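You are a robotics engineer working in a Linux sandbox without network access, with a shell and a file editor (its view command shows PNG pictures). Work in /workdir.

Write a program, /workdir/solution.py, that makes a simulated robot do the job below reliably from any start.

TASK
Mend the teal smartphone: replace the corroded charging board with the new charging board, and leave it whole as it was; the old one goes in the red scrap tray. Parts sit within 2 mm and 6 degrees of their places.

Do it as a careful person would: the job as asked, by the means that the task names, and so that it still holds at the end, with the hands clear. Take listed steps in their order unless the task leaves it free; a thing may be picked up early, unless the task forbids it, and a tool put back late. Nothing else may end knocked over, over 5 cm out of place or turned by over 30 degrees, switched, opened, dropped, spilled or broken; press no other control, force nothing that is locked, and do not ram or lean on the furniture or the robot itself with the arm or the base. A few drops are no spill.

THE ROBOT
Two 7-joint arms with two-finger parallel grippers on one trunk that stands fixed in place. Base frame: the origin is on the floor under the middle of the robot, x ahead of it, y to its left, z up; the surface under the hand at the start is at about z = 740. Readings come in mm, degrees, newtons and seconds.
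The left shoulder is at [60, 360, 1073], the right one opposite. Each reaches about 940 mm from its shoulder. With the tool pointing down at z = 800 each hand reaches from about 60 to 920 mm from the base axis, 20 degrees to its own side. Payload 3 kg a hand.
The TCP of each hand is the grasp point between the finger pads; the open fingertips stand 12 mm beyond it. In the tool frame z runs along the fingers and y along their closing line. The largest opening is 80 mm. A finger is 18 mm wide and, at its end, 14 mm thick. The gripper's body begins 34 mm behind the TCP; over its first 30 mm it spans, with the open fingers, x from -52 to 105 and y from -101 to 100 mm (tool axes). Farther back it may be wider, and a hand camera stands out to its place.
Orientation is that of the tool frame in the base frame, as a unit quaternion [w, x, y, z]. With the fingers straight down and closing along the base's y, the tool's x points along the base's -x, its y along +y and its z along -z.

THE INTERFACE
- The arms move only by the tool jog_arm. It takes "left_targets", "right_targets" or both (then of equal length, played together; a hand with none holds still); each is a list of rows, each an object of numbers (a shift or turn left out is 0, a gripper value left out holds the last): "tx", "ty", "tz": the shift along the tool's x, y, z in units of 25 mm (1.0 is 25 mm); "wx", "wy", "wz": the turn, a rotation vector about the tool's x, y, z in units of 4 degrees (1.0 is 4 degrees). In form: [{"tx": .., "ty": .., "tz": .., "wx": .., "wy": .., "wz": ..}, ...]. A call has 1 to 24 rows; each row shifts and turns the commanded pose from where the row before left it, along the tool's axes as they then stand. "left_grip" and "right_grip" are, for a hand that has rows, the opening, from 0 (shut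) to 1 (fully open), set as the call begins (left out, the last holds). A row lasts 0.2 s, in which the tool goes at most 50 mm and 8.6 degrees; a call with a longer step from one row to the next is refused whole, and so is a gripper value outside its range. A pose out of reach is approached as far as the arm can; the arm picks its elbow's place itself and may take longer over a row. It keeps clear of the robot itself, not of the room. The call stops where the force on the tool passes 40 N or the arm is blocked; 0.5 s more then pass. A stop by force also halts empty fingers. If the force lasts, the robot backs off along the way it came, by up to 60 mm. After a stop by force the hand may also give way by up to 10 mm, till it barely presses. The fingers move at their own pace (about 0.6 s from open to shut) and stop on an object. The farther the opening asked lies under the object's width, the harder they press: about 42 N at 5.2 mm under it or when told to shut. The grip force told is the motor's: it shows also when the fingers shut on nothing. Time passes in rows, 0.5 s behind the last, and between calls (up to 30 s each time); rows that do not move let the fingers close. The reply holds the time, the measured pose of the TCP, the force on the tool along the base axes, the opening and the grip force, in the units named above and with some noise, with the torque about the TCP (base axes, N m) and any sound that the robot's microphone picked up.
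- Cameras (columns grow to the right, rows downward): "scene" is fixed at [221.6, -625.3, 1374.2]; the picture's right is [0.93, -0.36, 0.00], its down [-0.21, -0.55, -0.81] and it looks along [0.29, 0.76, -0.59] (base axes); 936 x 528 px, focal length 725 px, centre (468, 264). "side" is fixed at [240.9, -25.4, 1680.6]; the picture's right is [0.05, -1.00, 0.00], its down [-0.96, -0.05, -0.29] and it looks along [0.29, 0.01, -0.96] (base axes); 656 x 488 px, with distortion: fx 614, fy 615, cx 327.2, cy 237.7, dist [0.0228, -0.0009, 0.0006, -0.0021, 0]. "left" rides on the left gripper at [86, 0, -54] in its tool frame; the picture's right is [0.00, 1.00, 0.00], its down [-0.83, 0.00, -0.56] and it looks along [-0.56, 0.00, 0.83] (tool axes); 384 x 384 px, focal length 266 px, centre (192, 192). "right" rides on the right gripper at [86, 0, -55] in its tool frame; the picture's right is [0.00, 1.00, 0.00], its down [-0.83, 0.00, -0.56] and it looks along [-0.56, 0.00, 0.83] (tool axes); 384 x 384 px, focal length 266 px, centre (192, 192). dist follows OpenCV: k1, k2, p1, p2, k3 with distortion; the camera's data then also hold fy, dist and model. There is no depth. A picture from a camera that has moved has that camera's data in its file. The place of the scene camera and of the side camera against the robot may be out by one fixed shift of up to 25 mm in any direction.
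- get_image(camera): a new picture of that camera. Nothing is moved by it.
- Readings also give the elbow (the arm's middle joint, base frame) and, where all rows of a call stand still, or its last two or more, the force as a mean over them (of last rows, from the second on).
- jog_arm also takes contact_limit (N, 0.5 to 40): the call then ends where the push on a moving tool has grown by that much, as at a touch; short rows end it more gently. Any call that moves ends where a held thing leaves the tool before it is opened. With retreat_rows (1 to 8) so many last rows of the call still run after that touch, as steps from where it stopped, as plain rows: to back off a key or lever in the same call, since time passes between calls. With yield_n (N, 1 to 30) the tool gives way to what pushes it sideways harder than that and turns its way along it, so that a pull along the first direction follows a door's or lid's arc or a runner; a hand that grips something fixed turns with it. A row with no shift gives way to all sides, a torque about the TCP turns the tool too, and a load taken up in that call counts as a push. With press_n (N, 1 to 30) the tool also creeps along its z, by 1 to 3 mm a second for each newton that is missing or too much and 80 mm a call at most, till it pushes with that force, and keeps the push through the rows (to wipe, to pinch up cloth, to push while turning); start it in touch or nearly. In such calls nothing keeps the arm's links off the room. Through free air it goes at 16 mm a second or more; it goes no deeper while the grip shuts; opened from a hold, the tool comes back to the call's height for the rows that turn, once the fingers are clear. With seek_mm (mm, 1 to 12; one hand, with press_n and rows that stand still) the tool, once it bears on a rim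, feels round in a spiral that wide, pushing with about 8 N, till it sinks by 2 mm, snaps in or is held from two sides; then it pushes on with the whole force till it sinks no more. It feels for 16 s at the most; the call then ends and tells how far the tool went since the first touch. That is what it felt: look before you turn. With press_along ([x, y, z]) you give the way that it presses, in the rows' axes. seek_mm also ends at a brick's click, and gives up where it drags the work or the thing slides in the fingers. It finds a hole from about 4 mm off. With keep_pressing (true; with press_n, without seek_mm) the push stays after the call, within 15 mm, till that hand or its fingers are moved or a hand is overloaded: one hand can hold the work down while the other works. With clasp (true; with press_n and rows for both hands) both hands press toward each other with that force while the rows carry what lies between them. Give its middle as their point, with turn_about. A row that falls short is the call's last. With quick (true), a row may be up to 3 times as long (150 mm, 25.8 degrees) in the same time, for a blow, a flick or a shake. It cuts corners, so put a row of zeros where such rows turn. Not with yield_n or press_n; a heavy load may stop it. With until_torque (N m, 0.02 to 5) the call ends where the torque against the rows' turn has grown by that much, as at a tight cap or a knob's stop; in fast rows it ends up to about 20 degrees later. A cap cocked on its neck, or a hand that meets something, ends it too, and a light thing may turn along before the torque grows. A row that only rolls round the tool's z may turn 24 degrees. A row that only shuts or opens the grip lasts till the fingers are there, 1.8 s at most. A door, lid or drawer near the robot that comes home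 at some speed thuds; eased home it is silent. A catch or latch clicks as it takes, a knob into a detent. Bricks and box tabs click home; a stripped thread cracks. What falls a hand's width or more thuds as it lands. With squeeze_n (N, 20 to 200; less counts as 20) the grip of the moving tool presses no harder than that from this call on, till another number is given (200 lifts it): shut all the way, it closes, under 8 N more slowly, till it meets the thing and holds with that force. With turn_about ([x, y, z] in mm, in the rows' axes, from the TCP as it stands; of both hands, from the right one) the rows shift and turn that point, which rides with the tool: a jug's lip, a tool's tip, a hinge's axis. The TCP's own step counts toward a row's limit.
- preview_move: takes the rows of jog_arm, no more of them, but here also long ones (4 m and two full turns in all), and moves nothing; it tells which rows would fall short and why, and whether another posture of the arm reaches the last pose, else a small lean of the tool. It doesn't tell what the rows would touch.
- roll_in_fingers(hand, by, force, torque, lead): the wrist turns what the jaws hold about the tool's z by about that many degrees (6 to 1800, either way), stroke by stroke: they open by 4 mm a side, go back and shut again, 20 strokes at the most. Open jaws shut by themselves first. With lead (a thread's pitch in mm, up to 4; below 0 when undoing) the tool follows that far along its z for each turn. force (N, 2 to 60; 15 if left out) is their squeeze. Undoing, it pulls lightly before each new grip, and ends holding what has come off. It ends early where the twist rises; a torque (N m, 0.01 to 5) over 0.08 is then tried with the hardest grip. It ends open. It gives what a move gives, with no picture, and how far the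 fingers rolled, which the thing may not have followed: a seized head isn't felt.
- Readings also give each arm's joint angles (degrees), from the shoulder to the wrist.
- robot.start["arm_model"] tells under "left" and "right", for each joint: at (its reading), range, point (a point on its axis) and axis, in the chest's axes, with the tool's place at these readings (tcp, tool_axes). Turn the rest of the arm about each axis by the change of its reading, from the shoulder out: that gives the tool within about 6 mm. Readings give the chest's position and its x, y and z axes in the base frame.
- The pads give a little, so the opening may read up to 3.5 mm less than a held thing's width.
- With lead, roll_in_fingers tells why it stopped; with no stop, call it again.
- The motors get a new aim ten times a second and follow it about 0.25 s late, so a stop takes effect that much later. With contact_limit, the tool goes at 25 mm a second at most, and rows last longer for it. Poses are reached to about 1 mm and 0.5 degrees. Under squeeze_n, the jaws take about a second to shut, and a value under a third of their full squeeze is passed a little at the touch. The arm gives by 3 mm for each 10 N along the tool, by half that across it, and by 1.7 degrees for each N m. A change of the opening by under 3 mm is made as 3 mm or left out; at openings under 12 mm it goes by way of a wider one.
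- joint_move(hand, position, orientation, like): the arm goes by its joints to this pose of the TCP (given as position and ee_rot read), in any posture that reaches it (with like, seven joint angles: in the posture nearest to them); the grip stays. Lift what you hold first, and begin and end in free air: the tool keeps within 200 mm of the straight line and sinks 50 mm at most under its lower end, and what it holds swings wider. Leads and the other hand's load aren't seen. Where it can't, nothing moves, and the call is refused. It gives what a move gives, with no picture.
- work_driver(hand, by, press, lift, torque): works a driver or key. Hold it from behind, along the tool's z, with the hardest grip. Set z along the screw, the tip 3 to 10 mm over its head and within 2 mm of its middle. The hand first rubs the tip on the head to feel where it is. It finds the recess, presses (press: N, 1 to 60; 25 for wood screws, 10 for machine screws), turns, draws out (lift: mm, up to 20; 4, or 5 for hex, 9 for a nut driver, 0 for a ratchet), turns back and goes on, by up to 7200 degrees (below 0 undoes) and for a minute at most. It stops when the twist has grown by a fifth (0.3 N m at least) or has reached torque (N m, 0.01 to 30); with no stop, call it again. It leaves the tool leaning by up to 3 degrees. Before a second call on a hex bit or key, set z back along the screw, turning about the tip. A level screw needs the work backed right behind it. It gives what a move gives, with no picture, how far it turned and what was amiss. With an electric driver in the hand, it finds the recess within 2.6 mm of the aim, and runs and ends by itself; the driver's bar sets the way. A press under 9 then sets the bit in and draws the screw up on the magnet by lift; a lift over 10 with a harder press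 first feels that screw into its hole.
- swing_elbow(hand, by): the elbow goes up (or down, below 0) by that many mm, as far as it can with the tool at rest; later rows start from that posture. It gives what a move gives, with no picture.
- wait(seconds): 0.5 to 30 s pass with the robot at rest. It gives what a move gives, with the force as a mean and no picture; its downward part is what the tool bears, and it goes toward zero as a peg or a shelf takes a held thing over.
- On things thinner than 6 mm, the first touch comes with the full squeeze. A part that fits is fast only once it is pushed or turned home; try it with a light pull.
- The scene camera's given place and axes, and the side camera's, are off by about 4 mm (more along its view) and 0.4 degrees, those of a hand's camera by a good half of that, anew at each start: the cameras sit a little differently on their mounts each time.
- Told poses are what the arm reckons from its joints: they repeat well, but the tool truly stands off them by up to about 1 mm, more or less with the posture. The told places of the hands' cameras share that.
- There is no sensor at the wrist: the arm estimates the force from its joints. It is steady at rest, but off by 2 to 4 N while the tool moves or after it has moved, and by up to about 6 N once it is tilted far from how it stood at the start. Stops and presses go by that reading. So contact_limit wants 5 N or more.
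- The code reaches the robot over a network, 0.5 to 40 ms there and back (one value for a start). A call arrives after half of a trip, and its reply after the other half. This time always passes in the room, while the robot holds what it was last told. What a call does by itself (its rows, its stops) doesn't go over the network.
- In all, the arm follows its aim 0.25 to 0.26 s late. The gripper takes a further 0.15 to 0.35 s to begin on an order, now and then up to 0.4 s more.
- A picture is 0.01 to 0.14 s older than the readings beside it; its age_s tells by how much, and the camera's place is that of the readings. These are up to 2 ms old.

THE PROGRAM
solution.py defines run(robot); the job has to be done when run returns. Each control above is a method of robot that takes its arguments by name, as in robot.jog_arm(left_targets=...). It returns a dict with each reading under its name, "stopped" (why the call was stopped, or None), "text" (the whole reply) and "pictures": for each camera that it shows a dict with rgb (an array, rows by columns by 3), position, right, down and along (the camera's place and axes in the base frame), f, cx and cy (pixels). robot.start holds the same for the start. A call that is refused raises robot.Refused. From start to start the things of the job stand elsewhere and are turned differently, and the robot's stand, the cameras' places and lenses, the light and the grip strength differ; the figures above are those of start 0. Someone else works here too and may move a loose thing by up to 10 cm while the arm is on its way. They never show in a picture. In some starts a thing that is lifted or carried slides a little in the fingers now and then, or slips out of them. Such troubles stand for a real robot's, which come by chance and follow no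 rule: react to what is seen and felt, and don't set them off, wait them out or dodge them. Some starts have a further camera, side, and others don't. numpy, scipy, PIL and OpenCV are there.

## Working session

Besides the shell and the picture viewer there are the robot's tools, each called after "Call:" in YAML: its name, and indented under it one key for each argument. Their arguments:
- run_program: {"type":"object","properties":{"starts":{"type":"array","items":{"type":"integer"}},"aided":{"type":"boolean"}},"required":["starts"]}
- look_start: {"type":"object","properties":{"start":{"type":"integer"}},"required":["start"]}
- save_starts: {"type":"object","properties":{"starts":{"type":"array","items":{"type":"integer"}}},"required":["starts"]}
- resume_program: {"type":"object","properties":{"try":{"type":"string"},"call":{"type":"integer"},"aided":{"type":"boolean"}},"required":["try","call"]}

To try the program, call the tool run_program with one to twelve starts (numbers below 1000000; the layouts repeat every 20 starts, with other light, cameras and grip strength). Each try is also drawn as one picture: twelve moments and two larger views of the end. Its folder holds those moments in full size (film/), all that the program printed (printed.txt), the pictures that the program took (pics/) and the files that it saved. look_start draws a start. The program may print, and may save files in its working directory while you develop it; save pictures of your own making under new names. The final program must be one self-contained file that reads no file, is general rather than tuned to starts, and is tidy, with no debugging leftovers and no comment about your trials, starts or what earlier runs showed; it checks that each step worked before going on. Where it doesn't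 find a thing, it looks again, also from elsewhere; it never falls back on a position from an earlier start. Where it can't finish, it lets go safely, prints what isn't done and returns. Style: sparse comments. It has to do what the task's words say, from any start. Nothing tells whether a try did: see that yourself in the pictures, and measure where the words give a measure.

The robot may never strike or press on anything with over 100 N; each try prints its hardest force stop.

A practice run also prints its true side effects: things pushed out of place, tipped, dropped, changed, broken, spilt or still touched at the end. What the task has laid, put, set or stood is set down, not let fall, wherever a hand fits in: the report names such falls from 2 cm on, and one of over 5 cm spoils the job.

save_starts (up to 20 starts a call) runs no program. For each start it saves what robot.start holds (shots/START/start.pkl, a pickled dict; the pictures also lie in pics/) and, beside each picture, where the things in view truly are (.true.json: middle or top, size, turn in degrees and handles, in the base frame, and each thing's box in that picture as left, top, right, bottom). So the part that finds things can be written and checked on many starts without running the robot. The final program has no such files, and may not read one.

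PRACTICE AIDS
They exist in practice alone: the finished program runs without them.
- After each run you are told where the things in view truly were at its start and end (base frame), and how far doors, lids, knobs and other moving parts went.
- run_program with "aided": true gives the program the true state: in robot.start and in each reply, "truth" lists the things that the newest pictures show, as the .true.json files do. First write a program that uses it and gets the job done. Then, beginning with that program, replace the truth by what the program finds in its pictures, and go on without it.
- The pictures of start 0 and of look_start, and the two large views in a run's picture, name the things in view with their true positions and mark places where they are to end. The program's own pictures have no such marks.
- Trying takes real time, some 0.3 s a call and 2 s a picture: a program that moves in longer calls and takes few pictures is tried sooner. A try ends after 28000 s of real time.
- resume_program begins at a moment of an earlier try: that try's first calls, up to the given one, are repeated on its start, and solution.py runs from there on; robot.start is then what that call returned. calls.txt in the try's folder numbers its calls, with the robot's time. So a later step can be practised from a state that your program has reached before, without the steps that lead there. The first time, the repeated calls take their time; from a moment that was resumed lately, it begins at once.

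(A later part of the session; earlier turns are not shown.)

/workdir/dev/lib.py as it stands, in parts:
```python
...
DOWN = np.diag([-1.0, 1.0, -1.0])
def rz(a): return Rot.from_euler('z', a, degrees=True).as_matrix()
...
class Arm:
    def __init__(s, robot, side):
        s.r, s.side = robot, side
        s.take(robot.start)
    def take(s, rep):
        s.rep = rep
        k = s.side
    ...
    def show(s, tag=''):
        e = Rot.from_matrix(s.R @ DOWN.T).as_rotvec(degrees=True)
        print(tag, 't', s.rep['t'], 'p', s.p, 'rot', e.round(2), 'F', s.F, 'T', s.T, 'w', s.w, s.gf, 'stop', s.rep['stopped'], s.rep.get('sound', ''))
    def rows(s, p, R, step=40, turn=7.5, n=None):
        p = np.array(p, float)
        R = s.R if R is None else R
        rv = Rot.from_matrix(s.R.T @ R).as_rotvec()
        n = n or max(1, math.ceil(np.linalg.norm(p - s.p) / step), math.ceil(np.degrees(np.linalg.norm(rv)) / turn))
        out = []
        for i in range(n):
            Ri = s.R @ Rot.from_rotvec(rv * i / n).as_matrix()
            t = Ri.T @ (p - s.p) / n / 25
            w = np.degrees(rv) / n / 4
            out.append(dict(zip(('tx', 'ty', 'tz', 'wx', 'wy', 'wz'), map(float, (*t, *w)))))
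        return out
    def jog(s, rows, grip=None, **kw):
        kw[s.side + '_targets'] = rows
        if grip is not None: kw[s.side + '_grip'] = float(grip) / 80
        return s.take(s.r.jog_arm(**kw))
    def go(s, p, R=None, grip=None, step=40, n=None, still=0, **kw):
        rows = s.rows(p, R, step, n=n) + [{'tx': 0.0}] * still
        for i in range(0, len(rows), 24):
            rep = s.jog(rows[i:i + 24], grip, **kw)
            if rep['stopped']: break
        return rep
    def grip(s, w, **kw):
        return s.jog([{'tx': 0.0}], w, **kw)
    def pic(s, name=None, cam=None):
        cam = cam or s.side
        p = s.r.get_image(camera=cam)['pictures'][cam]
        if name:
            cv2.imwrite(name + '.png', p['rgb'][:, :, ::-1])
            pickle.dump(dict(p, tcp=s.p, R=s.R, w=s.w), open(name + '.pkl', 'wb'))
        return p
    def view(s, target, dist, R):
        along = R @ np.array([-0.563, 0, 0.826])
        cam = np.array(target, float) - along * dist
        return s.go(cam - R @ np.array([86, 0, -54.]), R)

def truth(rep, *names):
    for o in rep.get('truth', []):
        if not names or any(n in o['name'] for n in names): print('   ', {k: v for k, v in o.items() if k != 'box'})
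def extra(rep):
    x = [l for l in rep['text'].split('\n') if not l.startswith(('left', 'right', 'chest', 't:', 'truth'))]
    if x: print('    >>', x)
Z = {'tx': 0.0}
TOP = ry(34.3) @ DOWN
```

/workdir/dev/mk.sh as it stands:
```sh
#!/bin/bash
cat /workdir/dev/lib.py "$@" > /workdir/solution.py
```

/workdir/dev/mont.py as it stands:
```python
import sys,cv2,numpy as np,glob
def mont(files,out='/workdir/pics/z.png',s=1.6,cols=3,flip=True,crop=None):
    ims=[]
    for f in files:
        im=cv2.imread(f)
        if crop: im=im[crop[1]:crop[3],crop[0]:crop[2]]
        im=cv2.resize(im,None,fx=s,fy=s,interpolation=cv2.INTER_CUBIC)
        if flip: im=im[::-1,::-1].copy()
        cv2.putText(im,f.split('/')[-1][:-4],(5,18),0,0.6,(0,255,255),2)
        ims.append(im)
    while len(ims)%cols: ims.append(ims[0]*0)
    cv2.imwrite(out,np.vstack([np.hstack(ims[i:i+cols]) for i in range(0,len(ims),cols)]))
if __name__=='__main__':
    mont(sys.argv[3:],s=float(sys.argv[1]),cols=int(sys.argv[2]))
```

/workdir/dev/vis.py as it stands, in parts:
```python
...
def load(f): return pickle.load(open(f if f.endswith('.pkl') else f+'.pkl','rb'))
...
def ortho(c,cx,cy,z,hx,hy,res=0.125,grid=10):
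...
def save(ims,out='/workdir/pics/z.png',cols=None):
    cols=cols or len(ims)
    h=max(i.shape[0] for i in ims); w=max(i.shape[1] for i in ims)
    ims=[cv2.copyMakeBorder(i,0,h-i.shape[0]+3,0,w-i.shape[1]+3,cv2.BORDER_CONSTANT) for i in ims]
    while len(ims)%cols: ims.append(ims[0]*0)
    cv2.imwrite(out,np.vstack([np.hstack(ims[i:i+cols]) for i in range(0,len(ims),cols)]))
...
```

Call:
resume_program:
  try: "006_start0"
  call: 49
  aided: true

```text
start 0: the program ran to its end; ended at 99 s after 47 calls; force stops 0; side effects: none; picture: runs/007_start0/film.png
truly, at the start (base frame, mm): new charging board middle [480.0, -95.0, 755.0], turned -90.0 degrees; teal housing middle [530.0, 40.0, 768.0], turned -90.0 degrees; mend scrap top [555.0, -205.0, 750.0], turned -90.0 degrees; red scrap tray middle [555.0, -205.0, 756.0], turned -90.0 degrees; clamped smartphone middle [530.0, 40.0, 758.0], turned -90.0 degrees; cream job board middle [500.0, 40.0, 759.0], turned -90.0 degrees; smartphone leaflet middle [813.0, 42.0, 873.0], turned -96.0 degrees
truly, at the end (base frame, mm): new charging board middle [480.0, -95.0, 755.0], turned -90.0 degrees; black battery pack middle [540.0, 274.0, 755.0], turned -90.0 degrees; black speaker unit middle [431.0, 274.0, 756.0], turned -90.0 degrees; teal housing middle [550.0, 169.0, 751.0], turned -90.0 degrees; corroded charging board middle [479.0, 40.0, 767.0], turned -90.0 degrees; mend scrap top [555.0, -205.0, 750.0], turned -90.0 degrees; clamped smartphone middle [530.0, 40.0, 758.0], turned -90.0 degrees; cream job board middle [500.0, 40.0, 759.0], turned -90.0 degrees; red scrap tray middle [555.0, -205.0, 756.0], turned -90.0 degrees; smartphone leaflet middle [813.0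, 42.0, 873.0], turned -96.0 degrees
.08] w 44.7 42.1 stop None 
up1 t 56.9 p [521.7  39.9 780.9] rot [ 0.23  0.11 -0.23] F [1.  0.6 1. ] T [0.03 0.08 0.03] w 44.7 41.8 stop None 
up2 t 58.0 p [521.7  40.2 781.6] rot [ 0.23  0.11 -0.23] F [-0.9  0.2  0.6] T [ 0.08 -0.09  0.07] w 44.7 42.2 stop None 
up3 t 59.1 p [521.7  40.3 782.6] rot [ 0.23  0.11 -0.23] F [-0.2 -0.8  0.1] T [ 0.19 -0.09  0.01] w 44.7 42.0 stop None 
 t 60.2 p [520.5  39.4 810. ] rot [-0.46 -0.23 -0.23] F [0.2 1.  0.5] T [0.06 0.   0.05] w 44.7 41.5 stop None 
down t 64.8 p [539.9 274.5 766. ] rot [-0.34  0.   -0.11] F [0.5 0.2 2.3] T [0.09 0.04 0.03] w 44.7 41.6 stop stopped in row 5 (left hand): the force on the tool changed by as much as was asked; the commanded pose now lies on the row's line, as far along as the tool got 
    {'name': 'black speaker unit', 'centre': [485.0, 40.0, 768.0], 'size': [50.0, 29.0, 6.0], 'yaw': -90.0, 'tilt': 0, 'foot_top_z': [765.0, 771.0]}
at t 74.3 p [480.5  40.2 779. ] rot [ 0.11 -0.11  0.11] F [ 1.3 -1.6  2.4] T [0.15 0.11 0.14] w 59.7 0.1 stop None 
grip t 75.9 p [480.5  40.4 779.1] rot [ 0.23 -0.11  0.11] F [2.2 1.  1.8] T [0.21 0.1  0.15] w 48.9 42.5 stop None 
up0 t 77.0 p [480.5  40.4 779.1] rot [ 0.23 -0.11  0.11] F [ 1.9 -1.8 -1.3] T [0.18 0.11 0.14] w 48.9 42.7 stop None 
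up1 t 78.2 p [480.7  39.7 780.9] rot [ 0.11 -0.11  0.11] F [-0.7 -1.3  1.3] T [ 0.19 -0.15  0.11] w 48.9 42.3 stop None 
    >> ['heard: pop']
up2 t 79.3 p [481.   39.7 781.8] rot [ 0.11 -0.11  0.11] F [-0.7 -2.4  0.8] T [ 0.32 -0.08  0.08] w 48.9 42.2 stop None 
up3 t 80.4 p [481.1  39.7 782.7] rot [ 0.11 -0.11  0.11] F [ 0.2 -0.5  0.7] T [0.11 0.11 0.04] w 48.9 42.3 stop None 
 t 81.5 p [480.6  40.5 810.4] rot [-0.46  0.11  0.11] F [-0.7 -0.1 -0.3] T [ 0.15 -0.2  -0.04] w 48.9 42.3 stop None 
down t 85.8 p [426.1 275.  766.9] rot [ 0.   -0.11 -0.11] F [ 0.1 -0.6  0.2] T [ 0.09 -0.04  0.06] w 48.9 41.0 stop stopped in row 4 (left hand): the force on the tool changed by as much as was asked; the commanded pose now lies on the row's line, as far along as the tool got 
    {'name': 'corroded charging board', 'centre': [479.0, 40.0, 767.0], 'size': [46.0, 15.0, 4.0], 'yaw': -90.0, 'tilt': 0, 'foot_top_z': [765.0, 769.0]}
    {'name': 'black battery pack', 'centre': [540.0, 274.0, 755.0], 'size': [46.0, 59.0, 5.0], 'yaw': -90.0, 'tilt': 0, 'foot_top_z': [753.0, 758.0]}
    {'name': 'black speaker unit', 'centre': [431.0, 274.0, 756.0], 'size': [50.0, 29.0, 6.0], 'yaw': -90.0, 'tilt': 0, 'foot_top_z': [753.0, 759.0]}
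```

```bash
cd /workdir; head -14 runs/007_start0/printed.txt; python3 dev/mont.py 1.25 4 runs/007_start0/?_*.png; cd dev;  python3 -c "
from vis import *
c=load('../runs/007_start0/b_top'); d=load('../runs/007_start0/d_top')
save([ortho(c,510,40,768,50,40),ortho(d,510,40,766,50,40)],'/workdir/pics/z2.png')"
```

```text
at t 52.8 p [521.5  39.7 779.1] rot [ 0.11  0.11 -0.34] F [ 0.3 -0.2  1. ] T [ 0.15 -0.07  0.12] w 56.0 0.1 stop None 
grip t 54.6 p [521.6  40.  779.1] rot [ 0.23  0.11 -0.23] F [0.8 0.  1.3] T [ 0.15 -0.01  0.05] w 44.7 42.1 stop None 
up0 t 55.8 p [521.7  40.  780.1] rot [ 0.23  0.11 -0.23] F [ 0.2 -0.5  0.9] T [0.13 0.01 0.08] w 44.7 42.1 stop None 
up1 t 56.9 p [521.7  39.9 780.9] rot [ 0.23  0.11 -0.23] F [1.  0.6 1. ] T [0.03 0.08 0.03] w 44.7 41.8 stop None 
up2 t 58.0 p [521.7  40.2 781.6] rot [ 0.23  0.11 -0.23] F [-0.9  0.2  0.6] T [ 0.08 -0.09  0.07] w 44.7 42.2 stop None 
up3 t 59.1 p [521.7  40.3 782.6] rot [ 0.23  0.11 -0.23] F [-0.2 -0.8  0.1] T [ 0.19 -0.09  0.01] w 44.7 42.0 stop None 
 t 60.2 p [520.5  39.4 810. ] rot [-0.46 -0.23 -0.23] F [0.2 1.  0.5] T [0.06 0.   0.05] w 44.7 41.5 stop None 
down t 64.8 p [539.9 274.5 766. ] rot [-0.34  0.   -0.11] F [0.5 0.2 2.3] T [0.09 0.04 0.03] w 44.7 41.6 stop stopped in row 5 (left hand): the force on the tool changed by as much as was asked; the commanded pose now lies on the row's line, as far along as the tool got 
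    {'name': 'black speaker unit', 'centre': [485.0, 40.0, 768.0], 'size': [50.0, 29.0, 6.0], 'yaw': -90.0, 'tilt': 0, 'foot_top_z': [765.0, 771.0]}
at t 74.3 p [480.5  40.2 779. ] rot [ 0.11 -0.11  0.11] F [ 1.3 -1.6  2.4] T [0.15 0.11 0.14] w 59.7 0.1 stop None 
grip t 75.9 p [480.5  40.4 779.1] rot [ 0.23 -0.11  0.11] F [2.2 1.  1.8] T [0.21 0.1  0.15] w 48.9 42.5 stop None 
up0 t 77.0 p [480.5  40.4 779.1] rot [ 0.23 -0.11  0.11] F [ 1.9 -1.8 -1.3] T [0.18 0.11 0.14] w 48.9 42.7 stop None 
up1 t 78.2 p [480.7  39.7 780.9] rot [ 0.11 -0.11  0.11] F [-0.7 -1.3  1.3] T [ 0.19 -0.15  0.11] w 48.9 42.3 stop None 
    >> ['heard: pop']
```

View /workdir/pics/z.png

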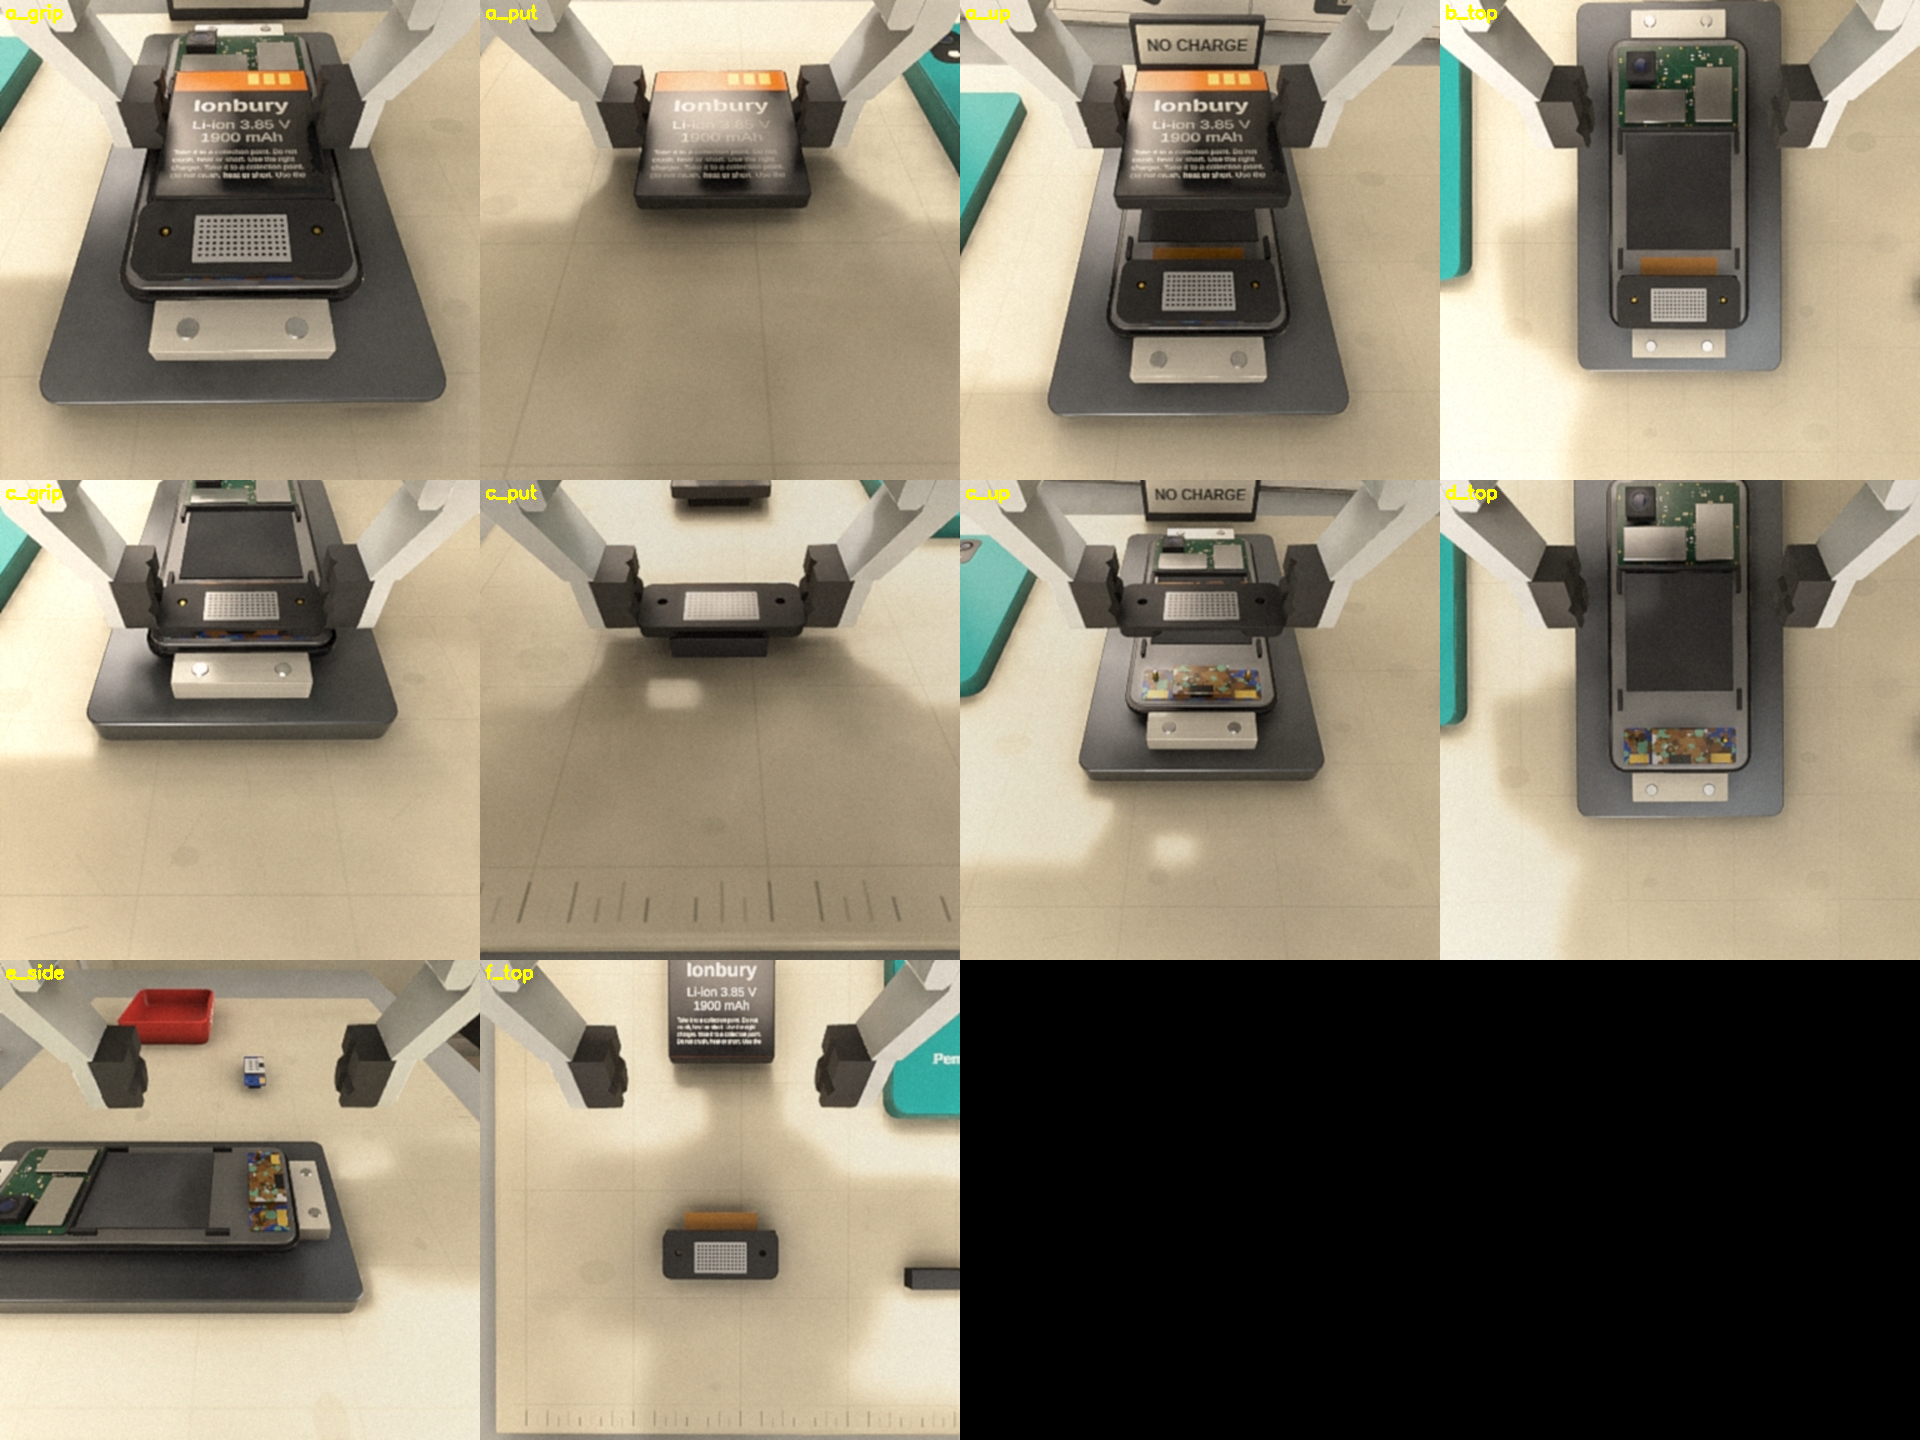

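View /workdir/pics/z2.png

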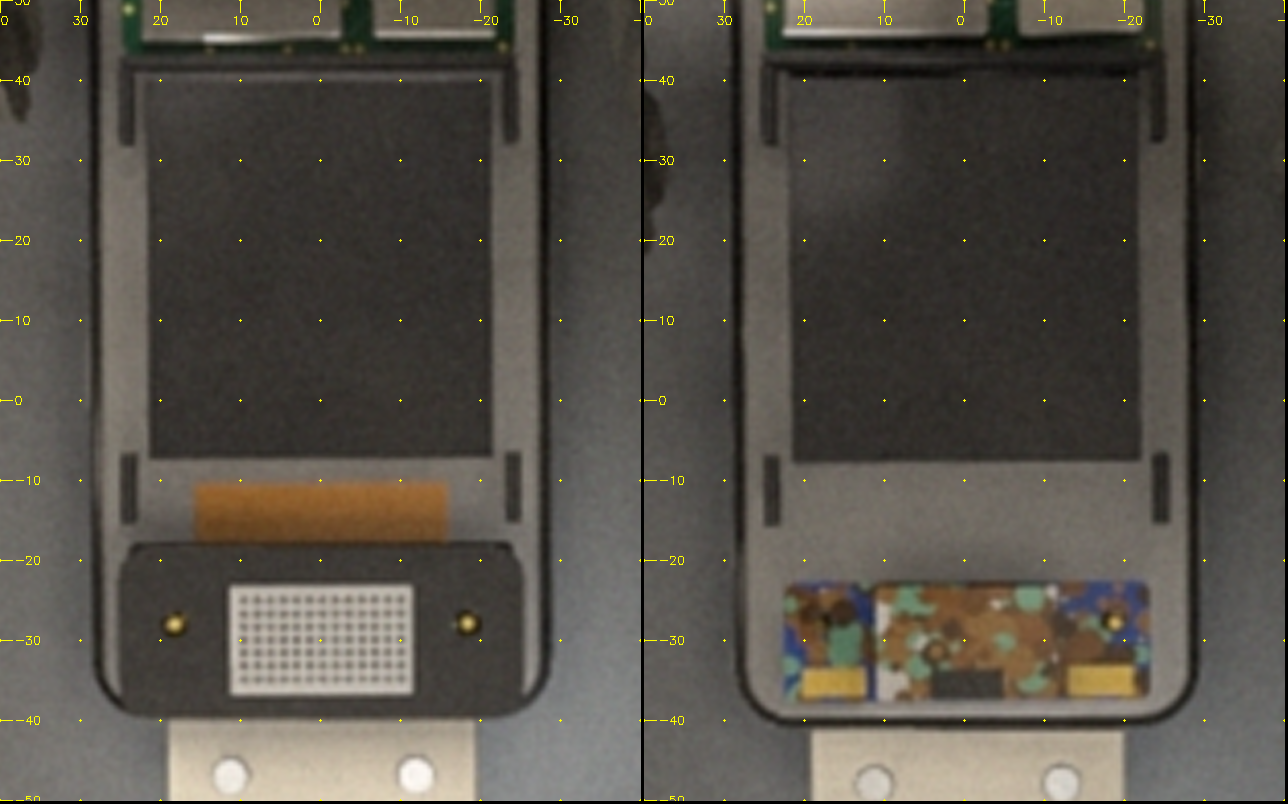

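```bash
cd /workdir; python3 - <<'EOF'
s=open('dev/lib.py').read()
s=s.replace("        s.take(robot.start)\n","        s.take(robot.start)\n        s.cp, s.cR = s.p.copy(), s.R.copy()\n")
a=s.index("    def rows(");b=s.index("    def grip(")
s=s[:a]+'''    def jog(s, rows, grip=None, **kw):
        kw[s.side + '_targets'] = rows
        if grip is not None: kw[s.side + '_grip'] = float(grip) / 80
        return s.take(s.r.jog_arm(**kw))
    def go(s, p, R=None, grip=None, step=40, n=None, still=0, **kw):
        p = np.array(p, float)
        R = s.cR if R is None else R
        rv = Rot.from_matrix(s.cR.T @ R).as_rotvec()
        d = p - s.cp
        n = n or max(1, math.ceil(np.linalg.norm(d) / step), math.ceil(np.degrees(np.linalg.norm(rv)) / 7.5))
        rows = []
        for i in range(n):
            Ri = s.cR @ Rot.from_rotvec(rv * i / n).as_matrix()
            rows.append(dict(zip(('tx', 'ty', 'tz', 'wx', 'wy', 'wz'), map(float, (*(Ri.T @ d / n / 25), *(np.degrees(rv) / n / 4))))))
        rows += [{'tx': 0.0}] * still
        for i in range(0, len(rows), 24):
            rep = s.jog(rows[i:i + 24], grip, **kw)
            if rep['stopped']: break
        if rep['stopped'] or 'press_n' in kw:
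            u = d / np.linalg.norm(d) if np.linalg.norm(d) > 1e-6 else np.array([0, 0, 1.])
            s.cp = s.cp + u * ((s.p - s.cp) @ u)
        else:
            s.cp = p
        s.cR = R
        return rep
    def up(s, dz, **kw): return s.go(s.cp + [0, 0, dz], **kw)
    def settle(s, p, R=None, tol=0.2, tries=4):
        p = np.array(p, float); c = p.copy()
        for i in range(tries):
            s.go(c + [0, 0, 3], R); s.go(c, R, n=2)
            e = p - s.p
            if np.abs(e[:2]).max() <= tol: break
            c[:2] += e[:2] * 0.8
        return i
'''+s[b:]
open('dev/lib.py','w').write(s)
EOF
cat > dev/e7.py <<'EOF'

def run(robot):
    L = Arm(robot, 'left')
    R = rz(-90) @ DOWN
    L.go([479.3, 40, 800], R, grip=26); L.pic('a_above')
    L.settle([479.3, 40, 782], R)
    L.up(-4.2, n=2, still=2); L.show('at'); L.pic('b_at')
    L.grip(0); L.show('grip'); L.pic('c_grip')
    p0 = L.p.copy()
    for i in range(4):
        L.up(1, still=2); L.show(f'up{i}'); extra(L.rep)
    L.up(8, n=3); L.show(); extra(L.rep); L.pic('d_up')
    for dx, dy in [(0, 0), (.5, 0), (1, 0), (1.5, 0), (0, .5), (0, 1), (0, 1.5), (0, -1), (-1, 0), (0, 2.2)]:
        k = L.settle(p0 + [dx, dy, 7.5], R)
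        a = L.p - p0
        L.up(-10, n=10, contact_limit=6)
        print((dx, dy), k, 'from', a.round(1), 'to', (L.p - p0).round(1), L.F, bool(L.rep['stopped']), [l for l in L.rep['text'].split('\n') if 'heard' in l], L.w)
        L.go([*L.cp[:2], p0[2] + 11], n=4)
        print('       ', [l for l in L.rep['text'].split('\n') if 'heard' in l], L.w)
    L.pic('e_end')
    L.up(20); L.pic('f_end')
EOF
dev/mk.sh dev/e7.py; tail -1 runs/007_start0/calls.txt
```

```text
96 99.4 s jog_arm
```

Call:
resume_program:
  try: "007_start0"
  call: 96
  aided: true

```text
start 0: the program ran to its end; ended at 206 s after 109 calls; force stops 0; side effects: mend port old is still touched; picture: runs/008_start0/film.png
truly, at the start (base frame, mm): new charging board middle [480.0, -95.0, 755.0], turned -90.0 degrees; teal housing middle [530.0, 40.0, 768.0], turned -90.0 degrees; mend scrap top [555.0, -205.0, 750.0], turned -90.0 degrees; red scrap tray middle [555.0, -205.0, 756.0], turned -90.0 degrees; clamped smartphone middle [530.0, 40.0, 758.0], turned -90.0 degrees; cream job board middle [500.0, 40.0, 759.0], turned -90.0 degrees; smartphone leaflet middle [813.0, 42.0, 873.0], turned -96.0 degrees
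truly, at the end (base frame, mm): new charging board middle [480.0, -95.0, 755.0], turned -90.0 degrees; black speaker unit middle [431.0, 274.0, 756.0], turned -90.0 degrees; teal housing middle [550.0, 169.0, 751.0], turned -90.0 degrees; corroded charging board middle [478.0, 42.0, 798.0], turned -90.0 degrees; mend scrap top [555.0, -205.0, 750.0], turned -90.0 degrees; cream job board middle [500.0, 40.0, 759.0], turned -90.0 degrees; clamped smartphone middle [530.0, 40.0, 758.0], turned -90.0 degrees; red scrap tray middle [555.0, -205.0, 756.0], turned -90.0 degrees; smartphone leaflet middle [813.0, 42.0, 873.0], turned -96.0 degrees
at t 106.8 p [479.5  39.9 778.4] rot [  0.13  -0.38 -89.92] F [ 1.7 -1.7  2. ] T [0.23 0.09 0.05] w 25.9 0.1 stop None 
grip t 108.0 p [479.4  39.9 778.4] rot [  0.13  -0.38 -89.92] F [ 0.9 -0.8  1.4] T [0.16 0.08 0.11] w 12.7 42.1 stop None 
up0 t 109.1 p [479.4  39.9 778.4] rot [  0.13  -0.38 -89.92] F [ 0.8 -0.7  1.5] T [0.14 0.07 0.11] w 12.7 42.2 stop None 
up1 t 110.2 p [479.3  39.9 779.9] rot [  0.13  -0.38 -89.92] F [ 0.8 -1.2  1.3] T [0.13 0.13 0.01] w 12.7 42.6 stop None 
up2 t 111.3 p [479.5  40.1 780.9] rot [  0.13  -0.38 -89.92] F [ 0.6 -1.1  0.2] T [ 0.11  0.   -0.06] w 12.7 41.7 stop None 
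up3 t 112.4 p [479.5  40.  781.8] rot [  0.13  -0.38 -89.92] F [-0.4 -0.7 -1.2] T [ 0.03 -0.12  0.04] w 12.7 42.1 stop None 
 t 113.5 p [479.3  40.1 790.2] rot [  0.13  -0.38 -89.92] F [ 1.2  0.3 -1.3] T [ 0.    0.1  -0.06] w 12.7 41.7 stop None 
(0, 0) 1 from [ 0.1 -0.2  8.2] to [ 0.1 -0.2  0. ] [ 0.6 -0.8  2.5] True [] 12.7
        [] 12.7
(0.5, 0) 3 from [0.2 0.2 8. ] to [0.7 0.  0. ] [-0.2  0.3  2.2] True [] 12.7
        [] 12.7
(1, 0) 2 from [ 1.  -0.1  7.8] to [ 0.7 -0.2 -0.1] [-1.7  0.4  6.2] False [] 12.7
        [] 12.7
(1.5, 0) 3 from [ 1.2 -0.7  7.7] to [ 1.5 -0.5  5.3] [-0.1 -0.3  1. ] True [] 12.7
        [] 12.7
(0, 0.5) 1 from [0.1 0.4 7.7] to [0.5 0.2 0. ] [ 0.4 -0.5  1.3] True [] 12.7
        [] 12.7
(0, 1) 3 from [-0.5  0.5  8.2] to [0.2 0.3 0. ] [-0.6  0.5  1.9] True [] 12.7
        [] 12.7
(0, 1.5) 3 from [-0.4  1.6  7.3] to [0.  1.5 5.3] [-1.  -0.3  1.5] True [] 12.7
        [] 12.7
(0, -1) 3 from [-0.5 -0.8  7.9] to [-0.2 -0.3  0.2] [0.3 1.  2.5] True [] 12.7
        [] 12.7
(-1, 0) 3 from [-1.4 -0.8  7.8] to [-1.4 -0.6  5.6] [-0.3  0.3  1.9] True [] 12.7
        [] 12.7
(0, 2.2) 3 from [-0.6  1.8  7.1] to [-0.5  2.   5.4] [-0.8  0.4  2. ] True [] 12.7
        [] 12.7
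```

```bash
cd /workdir; cat runs/008_start0/printed.txt; python3 dev/mont.py 1.6 3 runs/008_start0/?_*.png
```

```text
at t 106.8 p [479.5  39.9 778.4] rot [  0.13  -0.38 -89.92] F [ 1.7 -1.7  2. ] T [0.23 0.09 0.05] w 25.9 0.1 stop None 
grip t 108.0 p [479.4  39.9 778.4] rot [  0.13  -0.38 -89.92] F [ 0.9 -0.8  1.4] T [0.16 0.08 0.11] w 12.7 42.1 stop None 
up0 t 109.1 p [479.4  39.9 778.4] rot [  0.13  -0.38 -89.92] F [ 0.8 -0.7  1.5] T [0.14 0.07 0.11] w 12.7 42.2 stop None 
up1 t 110.2 p [479.3  39.9 779.9] rot [  0.13  -0.38 -89.92] F [ 0.8 -1.2  1.3] T [0.13 0.13 0.01] w 12.7 42.6 stop None 
up2 t 111.3 p [479.5  40.1 780.9] rot [  0.13  -0.38 -89.92] F [ 0.6 -1.1  0.2] T [ 0.11  0.   -0.06] w 12.7 41.7 stop None 
up3 t 112.4 p [479.5  40.  781.8] rot [  0.13  -0.38 -89.92] F [-0.4 -0.7 -1.2] T [ 0.03 -0.12  0.04] w 12.7 42.1 stop None 
 t 113.5 p [479.3  40.1 790.2] rot [  0.13  -0.38 -89.92] F [ 1.2  0.3 -1.3] T [ 0.    0.1  -0.06] w 12.7 41.7 stop None 
(0, 0) 1 from [ 0.1 -0.2  8.2] to [ 0.1 -0.2  0. ] [ 0.6 -0.8  2.5] True [] 12.7
        [] 12.7
(0.5, 0) 3 from [0.2 0.2 8. ] to [0.7 0.  0. ] [-0.2  0.3  2.2] True [] 12.7
        [] 12.7
(1, 0) 2 from [ 1.  -0.1  7.8] to [ 0.7 -0.2 -0.1] [-1.7  0.4  6.2] False [] 12.7
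        [] 12.7
(1.5, 0) 3 from [ 1.2 -0.7  7.7] to [ 1.5 -0.5  5.3] [-0.1 -0.3  1. ] True [] 12.7
        [] 12.7
(0, 0.5) 1 from [0.1 0.4 7.7] to [0.5 0.2 0. ] [ 0.4 -0.5  1.3] True [] 12.7
        [] 12.7
(0, 1) 3 from [-0.5  0.5  8.2] to [0.2 0.3 0. ] [-0.6  0.5  1.9] True [] 12.7
        [] 12.7
(0, 1.5) 3 from [-0.4  1.6  7.3] to [0.  1.5 5.3] [-1.  -0.3  1.5] True [] 12.7
        [] 12.7
(0, -1) 3 from [-0.5 -0.8  7.9] to [-0.2 -0.3  0.2] [0.3 1.  2.5] True [] 12.7
        [] 12.7
(-1, 0) 3 from [-1.4 -0.8  7.8] to [-1.4 -0.6  5.6] [-0.3  0.3  1.9] True [] 12.7
        [] 12.7
(0, 2.2) 3 from [-0.6  1.8  7.1] to [-0.5  2.   5.4] [-0.8  0.4  2. ] True [] 12.7
        [] 12.7
```

View /workdir/pics/z.png

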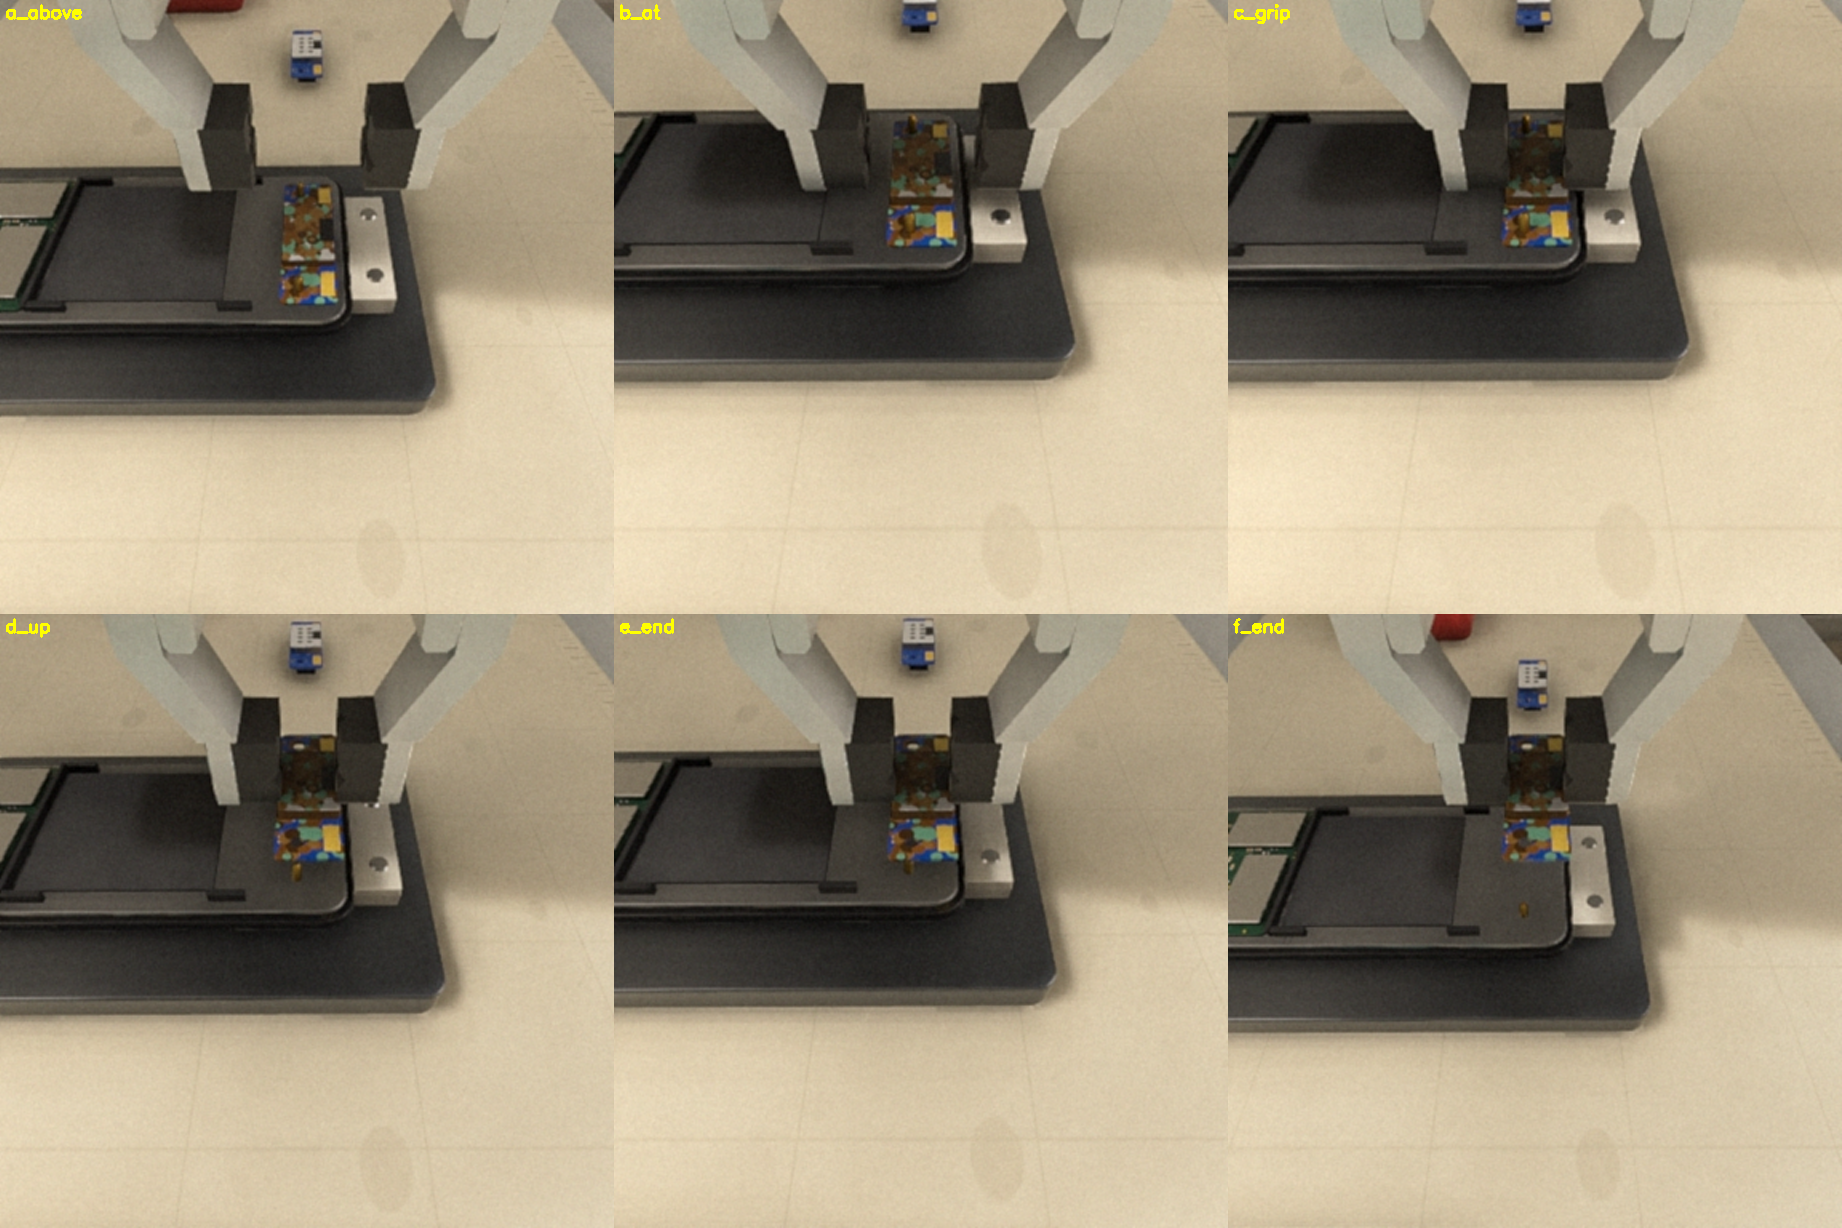

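```bash
cd /workdir; cat >> dev/lib.py <<'EOF'
def heard(L): return [l for l in L.rep['text'].split('\n') if 'heard' in l]
EOF
cat > dev/e8.py <<'EOF'

def run(robot):
    L = Arm(robot, 'left')
    R = rz(-90) @ DOWN
    L.go([555, -205, 800], R); L.show()
    L.up(-33); L.up(-8, n=5, contact_limit=5); L.show('tray'); L.pic('a_tray')
    L.grip(26); L.up(35)
    L.go([480, -95, 790]); L.settle([480, -95, 770]); L.up(-4, n=2, still=2); L.show('at'); L.pic('b_new'); L.grip(0); L.show(); L.pic('c_new')
    L.up(28); L.go([479.3, 40, 792]); L.settle([479.3, 40, 785]); L.up(-10, n=10, contact_limit=8); L.show('board'); print(heard(L))
    L.grip(26); L.up(30); L.pic('d_in')
    def take(x, y, z, w):
        L.go([x, y, 800], DOWN, grip=w); L.settle([x, y, z + 5]); L.up(-5, n=2, still=2); L.grip(0); L.show('took'); L.go([x, y, 800], step=15)
    def tries(p0, offs, h):
        for dx, dy in offs:
            k = L.settle(np.array(p0) + [dx, dy, h], tries=2)
            a = L.p - p0
            L.up(-h - 2, n=10, contact_limit=6)
            print((dx, dy), 'from', a.round(1), 'to', (L.p - p0).round(1), L.F, bool(L.rep['stopped']), heard(L), L.w)
            if (dx, dy) == offs[-1]: break
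            L.go([*L.cp[:2], p0[2] + h + 3], n=4)
            if heard(L): print('     up', heard(L))
    def push(n):
        for i in range(n):
            L.up(-0.8, still=2); print('   push', L.p, L.F, heard(L))
    take(426.4, 274.6, 766.9, 60)
    L.go([480.5, 40, 795])
    tries([480.5, 40.2, 779], [(1.5, 0), (1, 0), (0, 1), (0, 1.6), (-1.3, 0), (0, 0)], 7)
    push(7); L.up(5.6); L.grip(60); L.up(25); L.pic('e_spk')
    take(540, 274.5, 766, 56)
    L.go([521.3, 40, 795])
    tries([521.3, 40, 779], [(1.5, 0), (.8, 0), (0, .8), (0, 1.5), (-.8, 0), (-1.5, 0), (0, 0)], 7)
    push(4); L.up(3.2); L.grip(56); L.up(25); L.pic('f_bat')
    take(550.2, 169.6, 760.5, 76)
    L.go([530, 40, 797])
    tries([530, 40.2, 778], [(2, 0), (1, 0), (0, 1), (0, 2), (-1, 0), (-2, 0), (0, 0)], 10)
    push(9); L.up(7.2); L.grip(76); L.up(40); L.pic('g_hous')
    truth(robot.get_image(camera='left'))
EOF
dev/mk.sh dev/e8.py; tail -1 runs/008_start0/calls.txt; grep -n get_image runs/008_start0/calls.txt | tail -7
```

```text
205 205.7 s get_image
95:95 97.7 s get_image
98:98 102.3 s get_image
104:104 106.8 s get_image
106:106 108.0 s get_image
112:112 113.5 s get_image
203:203 204.8 s get_image
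205:205 205.7 s get_image
```

Call:
resume_program:
  try: "008_start0"
  call: 205
  aided: true

```text
start 0: the program ran to its end; ended at 442 s after 220 calls; force stops 0; side effects: none; picture: runs/009_start0/film.png
truly, at the start (base frame, mm): new charging board middle [480.0, -95.0, 755.0], turned -90.0 degrees; teal housing middle [530.0, 40.0, 768.0], turned -90.0 degrees; mend scrap top [555.0, -205.0, 750.0], turned -90.0 degrees; red scrap tray middle [555.0, -205.0, 756.0], turned -90.0 degrees; clamped smartphone middle [530.0, 40.0, 758.0], turned -90.0 degrees; cream job board middle [500.0, 40.0, 759.0], turned -90.0 degrees; smartphone leaflet middle [813.0, 42.0, 873.0], turned -96.0 degrees
truly, at the end (base frame, mm): new charging board middle [480.0, 40.0, 767.0], turned -90.0 degrees; black battery pack middle [523.0, 40.0, 770.0], turned -90.0 degrees; black speaker unit middle [486.0, 42.0, 772.0], turned -90.0 degrees; teal housing middle [531.0, 40.0, 771.0], turned -90.0 degrees; corroded charging board middle [555.0, -206.0, 752.0], turned -90.0 degrees; mend scrap top [555.0, -205.0, 750.0], turned -90.0 degrees; clamped smartphone middle [531.0, 40.0, 758.0], turned -90.0 degrees; cream job board middle [500.0, 40.0, 759.0], turned -90.0 degrees; red scrap tray middle [555.0, -205.0, 756.0], turned -90.0 degrees; smartphone leaflet middle [813.0, 42.0, 873.0], turned -96.0 degrees
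.8 759.9] rot [-0.11 -0.34  0.11] F [1.3 0.3 0.4] T [0.   0.15 0.21] w 59.1 41.9 stop None 
(2, 0) from [ 1.9 -0.1 10.4] to [1.6 0.1 6.7] [ 0.1 -1.1  1.3] True [] 59.1
(1, 0) from [ 1.8 -0.1 10.2] to [ 1.8 -0.3  1.3] [0.1 0.2 1.1] True [] 59.1
(0, 1) from [0.  0.7 9.5] to [0.  0.9 2.6] [ 0.6 -0.7  3.2] True [] 59.1
(0, 2) from [ 0.   1.5 10.3] to [0.7 0.9 2. ] [ 3.3 -0.7 -0.4] True [] 59.1
(-1, 0) from [-0.9 -0.4 10.6] to [ 0.4 -0.3  1.6] [2.3 0.6 3.2] True [] 59.1
(-2, 0) from [-2.  -0.3 10.2] to [-2.  -0.4  2. ] [ 1.1 -1.3  2.1] True [] 59.1
(0, 0) from [ 0.4  0.2 10.4] to [0.6 0.1 1.5] [-0.6  1.   1.3] True [] 59.1
   push [530.7  40.3 779.4] [-0.7  1.1  3.6] []
   push [530.7  40.3 779.4] [-0.6  1.1  3.7] []
   push [530.7  40.4 779.1] [1.3 0.8 5. ] []
   push [530.8  40.3 779. ] [-3.2  2.   9. ] []
   push [530.7  40.  778.8] [-0.4  0.1  7.7] []
   push [530.6  40.  778.7] [-0.9  0.6  9.9] []
   push [530.6  39.9 778.6] [-1.7  1.4 12.4] []
   push [530.6  39.9 778.6] [-2.3  1.8 14.5] []
   push [530.6  39.9 778.6] [-2.4  1.9 14.4] []
    {'name': 'new charging board', 'centre': [480.0, 40.0, 767.0], 'size': [46.0, 15.0, 4.0], 'yaw': -90.0, 'tilt': 0, 'foot_top_z': [765.0, 769.0]}
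    {'name': 'black battery pack', 'centre': [523.0, 40.0, 770.0], 'size': [46.0, 59.0, 5.0], 'yaw': -90.0, 'tilt': 3, 'foot_top_z': [766.0, 774.0]}
    {'name': 'black speaker unit', 'centre': [486.0, 42.0, 772.0], 'size': [50.0, 29.0, 6.0], 'yaw': -90.0, 'tilt': 10, 'foot_top_z': [767.0, 777.0]}
    {'name': 'teal housing', 'centre': [531.0, 40.0, 771.0], 'size': [60.0, 124.0, 9.0], 'yaw': -90.0, 'tilt': 3, 'foot_top_z': [763.0, 779.0]}
    {'name': 'corroded charging board', 'centre': [555.0, -206.0, 752.0], 'size': [46.0, 15.0, 4.0], 'yaw': -90.0, 'tilt': 0, 'foot_top_z': [750.0, 754.0]}
    {'name': 'mend scrap', 'top': [555.0, -205.0, 750.0], 'size': [94.0, 70.0], 'yaw': -90.0}
    {'name': 'clamped smartphone', 'centre': [531.0, 40.0, 758.0], 'size': [92.0, 166.0, 24.0], 'yaw': -90.0, 'tilt': 0, 'foot_top_z': [746.0, 770.0]}
    {'name': 'cream job board', 'centre': [500.0, 40.0, 759.0], 'size': [680.0, 320.0, 38.0], 'yaw': -90.0, 'tilt': 0, 'foot_top_z': [740.0, 778.0]}
    {'name': 'red scrap tray', 'centre': [555.0, -205.0, 756.0], 'size': [100.0, 76.0, 20.0], 'yaw': -90.0, 'tilt': 0, 'foot_top_z': [746.0, 766.0]}
    {'name': 'smartphone leaflet', 'centre': [813.0, 42.0, 873.0], 'size': [420.0, 193.0, 265.0], 'yaw': -96.0, 'tilt': 0, 'foot_top_z': [740.0, 1005.0]}
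```

```bash
cd /workdir; head -32 runs/009_start0/printed.txt; python3 dev/mont.py 1.25 4 runs/009_start0/?_*.png
```

```text
 t 207.6 p [ 554.9 -205.6  801.8] rot [  0.13  -0.25 -89.84] F [-1.7  1.   0.7] T [-0.04 -0.09  0.04] w 12.7 41.8 stop None 
tray t 210.0 p [ 555.6 -205.8  763.6] rot [  0.13  -0.38 -89.84] F [ 0.8 -1.8  2.6] T [0.27 0.15 0.08] w 12.7 41.9 stop stopped in row 5 (left hand): the force on the tool changed by as much as was asked; the commanded pose now lies on the row's line, as far along as the tool got 
at t 221.0 p [479.6 -94.6 765.1] rot [  0.13  -0.25 -89.92] F [-1.4 -0.2  1.6] T [ 0.07 -0.14  0.18] w 25.7 0.1 stop None 
 t 222.1 p [479.6 -94.6 765.1] rot [  0.13  -0.25 -89.92] F [-1.4 -0.2  1.6] T [ 0.06 -0.14  0.17] w 13.5 42.0 stop None 
board t 234.7 p [479.7  40.2 777.6] rot [  0.13  -0.25 -89.92] F [-1.2  0.2  2.7] T [ 0.05 -0.13  0.08] w 13.5 42.0 stop stopped in row 10 (left hand): the force on the tool changed by as much as was asked; the commanded pose now lies on the row's line, as far along as the tool got 
[]
took t 248.7 p [426.5 274.9 766.3] rot [-0.34 -0.34  0.  ] F [-1.2 -0.1  1.7] T [ 0.12 -0.17  0.13] w 48.9 41.9 stop None 
(1.5, 0) from [1.2 0.2 7.3] to [ 2.2 -0.5 -0.2] [0.1 0.  4.7] False [] 48.9
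(1, 0) from [ 1.3 -0.3  7.4] to [ 1.6  0.  -0.1] [ 2.8 -1.1  4.3] False [] 48.9
(0, 1) from [-0.2  1.   7.2] to [0.1 0.7 3.3] [0.2 0.2 1. ] True [] 48.9
(0, 1.6) from [0.5 2.  6.4] to [0.8 1.2 3.4] [ 0.1 -1.2  1.9] True [] 48.9
(-1.3, 0) from [-1.2  0.1  7.5] to [-1.1 -0.6  3.4] [ 0.9 -0.2  2.4] True [] 48.9
(0, 0) from [0.5 0.3 7.4] to [ 0.1 -0.2  3.1] [ 1.2 -1.5  1.8] True [] 48.9
   push [480.7  40.  782.2] [ 0.4 -0.9  3.9] []
   push [480.7  40.  781.9] [-0.1 -0.7  5.8] []
   push [480.7  40.  781.8] [-0.2 -0.4  6.4] []
   push [480.8  39.9 781.7] [-1.   0.   8.6] []
   push [480.8  39.8 781.6] [-1.7  0.9 11.2] []
   push [480.9  39.8 781.6] [-1.6  0.7 11.1] []
   push [480.9  39.7 781.6] [-0.3  0.7 12.8] []
took t 313.4 p [539.9 274.4 765.6] rot [-0.11 -0.23  0.  ] F [ 0.7 -1.2  0.7] T [ 0.15 -0.05  0.12] w 44.7 41.7 stop None 
(1.5, 0) from [ 1.4 -1.1  7.3] to [ 1.8 -0.6  1.4] [ 0.  -1.   1.6] True [] 44.7
(0.8, 0) from [ 0.3 -0.1  7.5] to [ 0.6 -0.2  0.2] [-0.9 -0.6  1.5] True [] 44.7
(0, 0.8) from [0.  0.6 6.9] to [0.5 0.1 0.1] [0.1 0.6 4.2] False [] 44.7
(0, 1.5) from [-0.7  1.9  7.1] to [0.2 1.6 2.1] [ 0.1 -0.4  2.5] True [] 44.7
(-0.8, 0) from [-1.  -0.3  6.9] to [-0.8 -0.5  1.8] [-1.1  0.6  2.7] True [] 44.7
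(-1.5, 0) from [-1.3 -0.4  7.4] to [-2.  -0.2  2.3] [-1.  -0.6  0.8] True [] 44.7
(0, 0) from [-0.2  0.3  7. ] to [ 0.7 -0.3  0.2] [-0.2 -0.1  1.8] True [] 44.7
   push [521.6  39.7 779.1] [ 0.  -0.9  3.2] []
   push [521.8  39.6 778.9] [-0.1 -0.3  5.1] []
   push [521.9  39.6 778.9] [ 0.2 -0.4  5.5] []
   push [522.2  39.6 778.8] [0.  0.3 7.3] []
```

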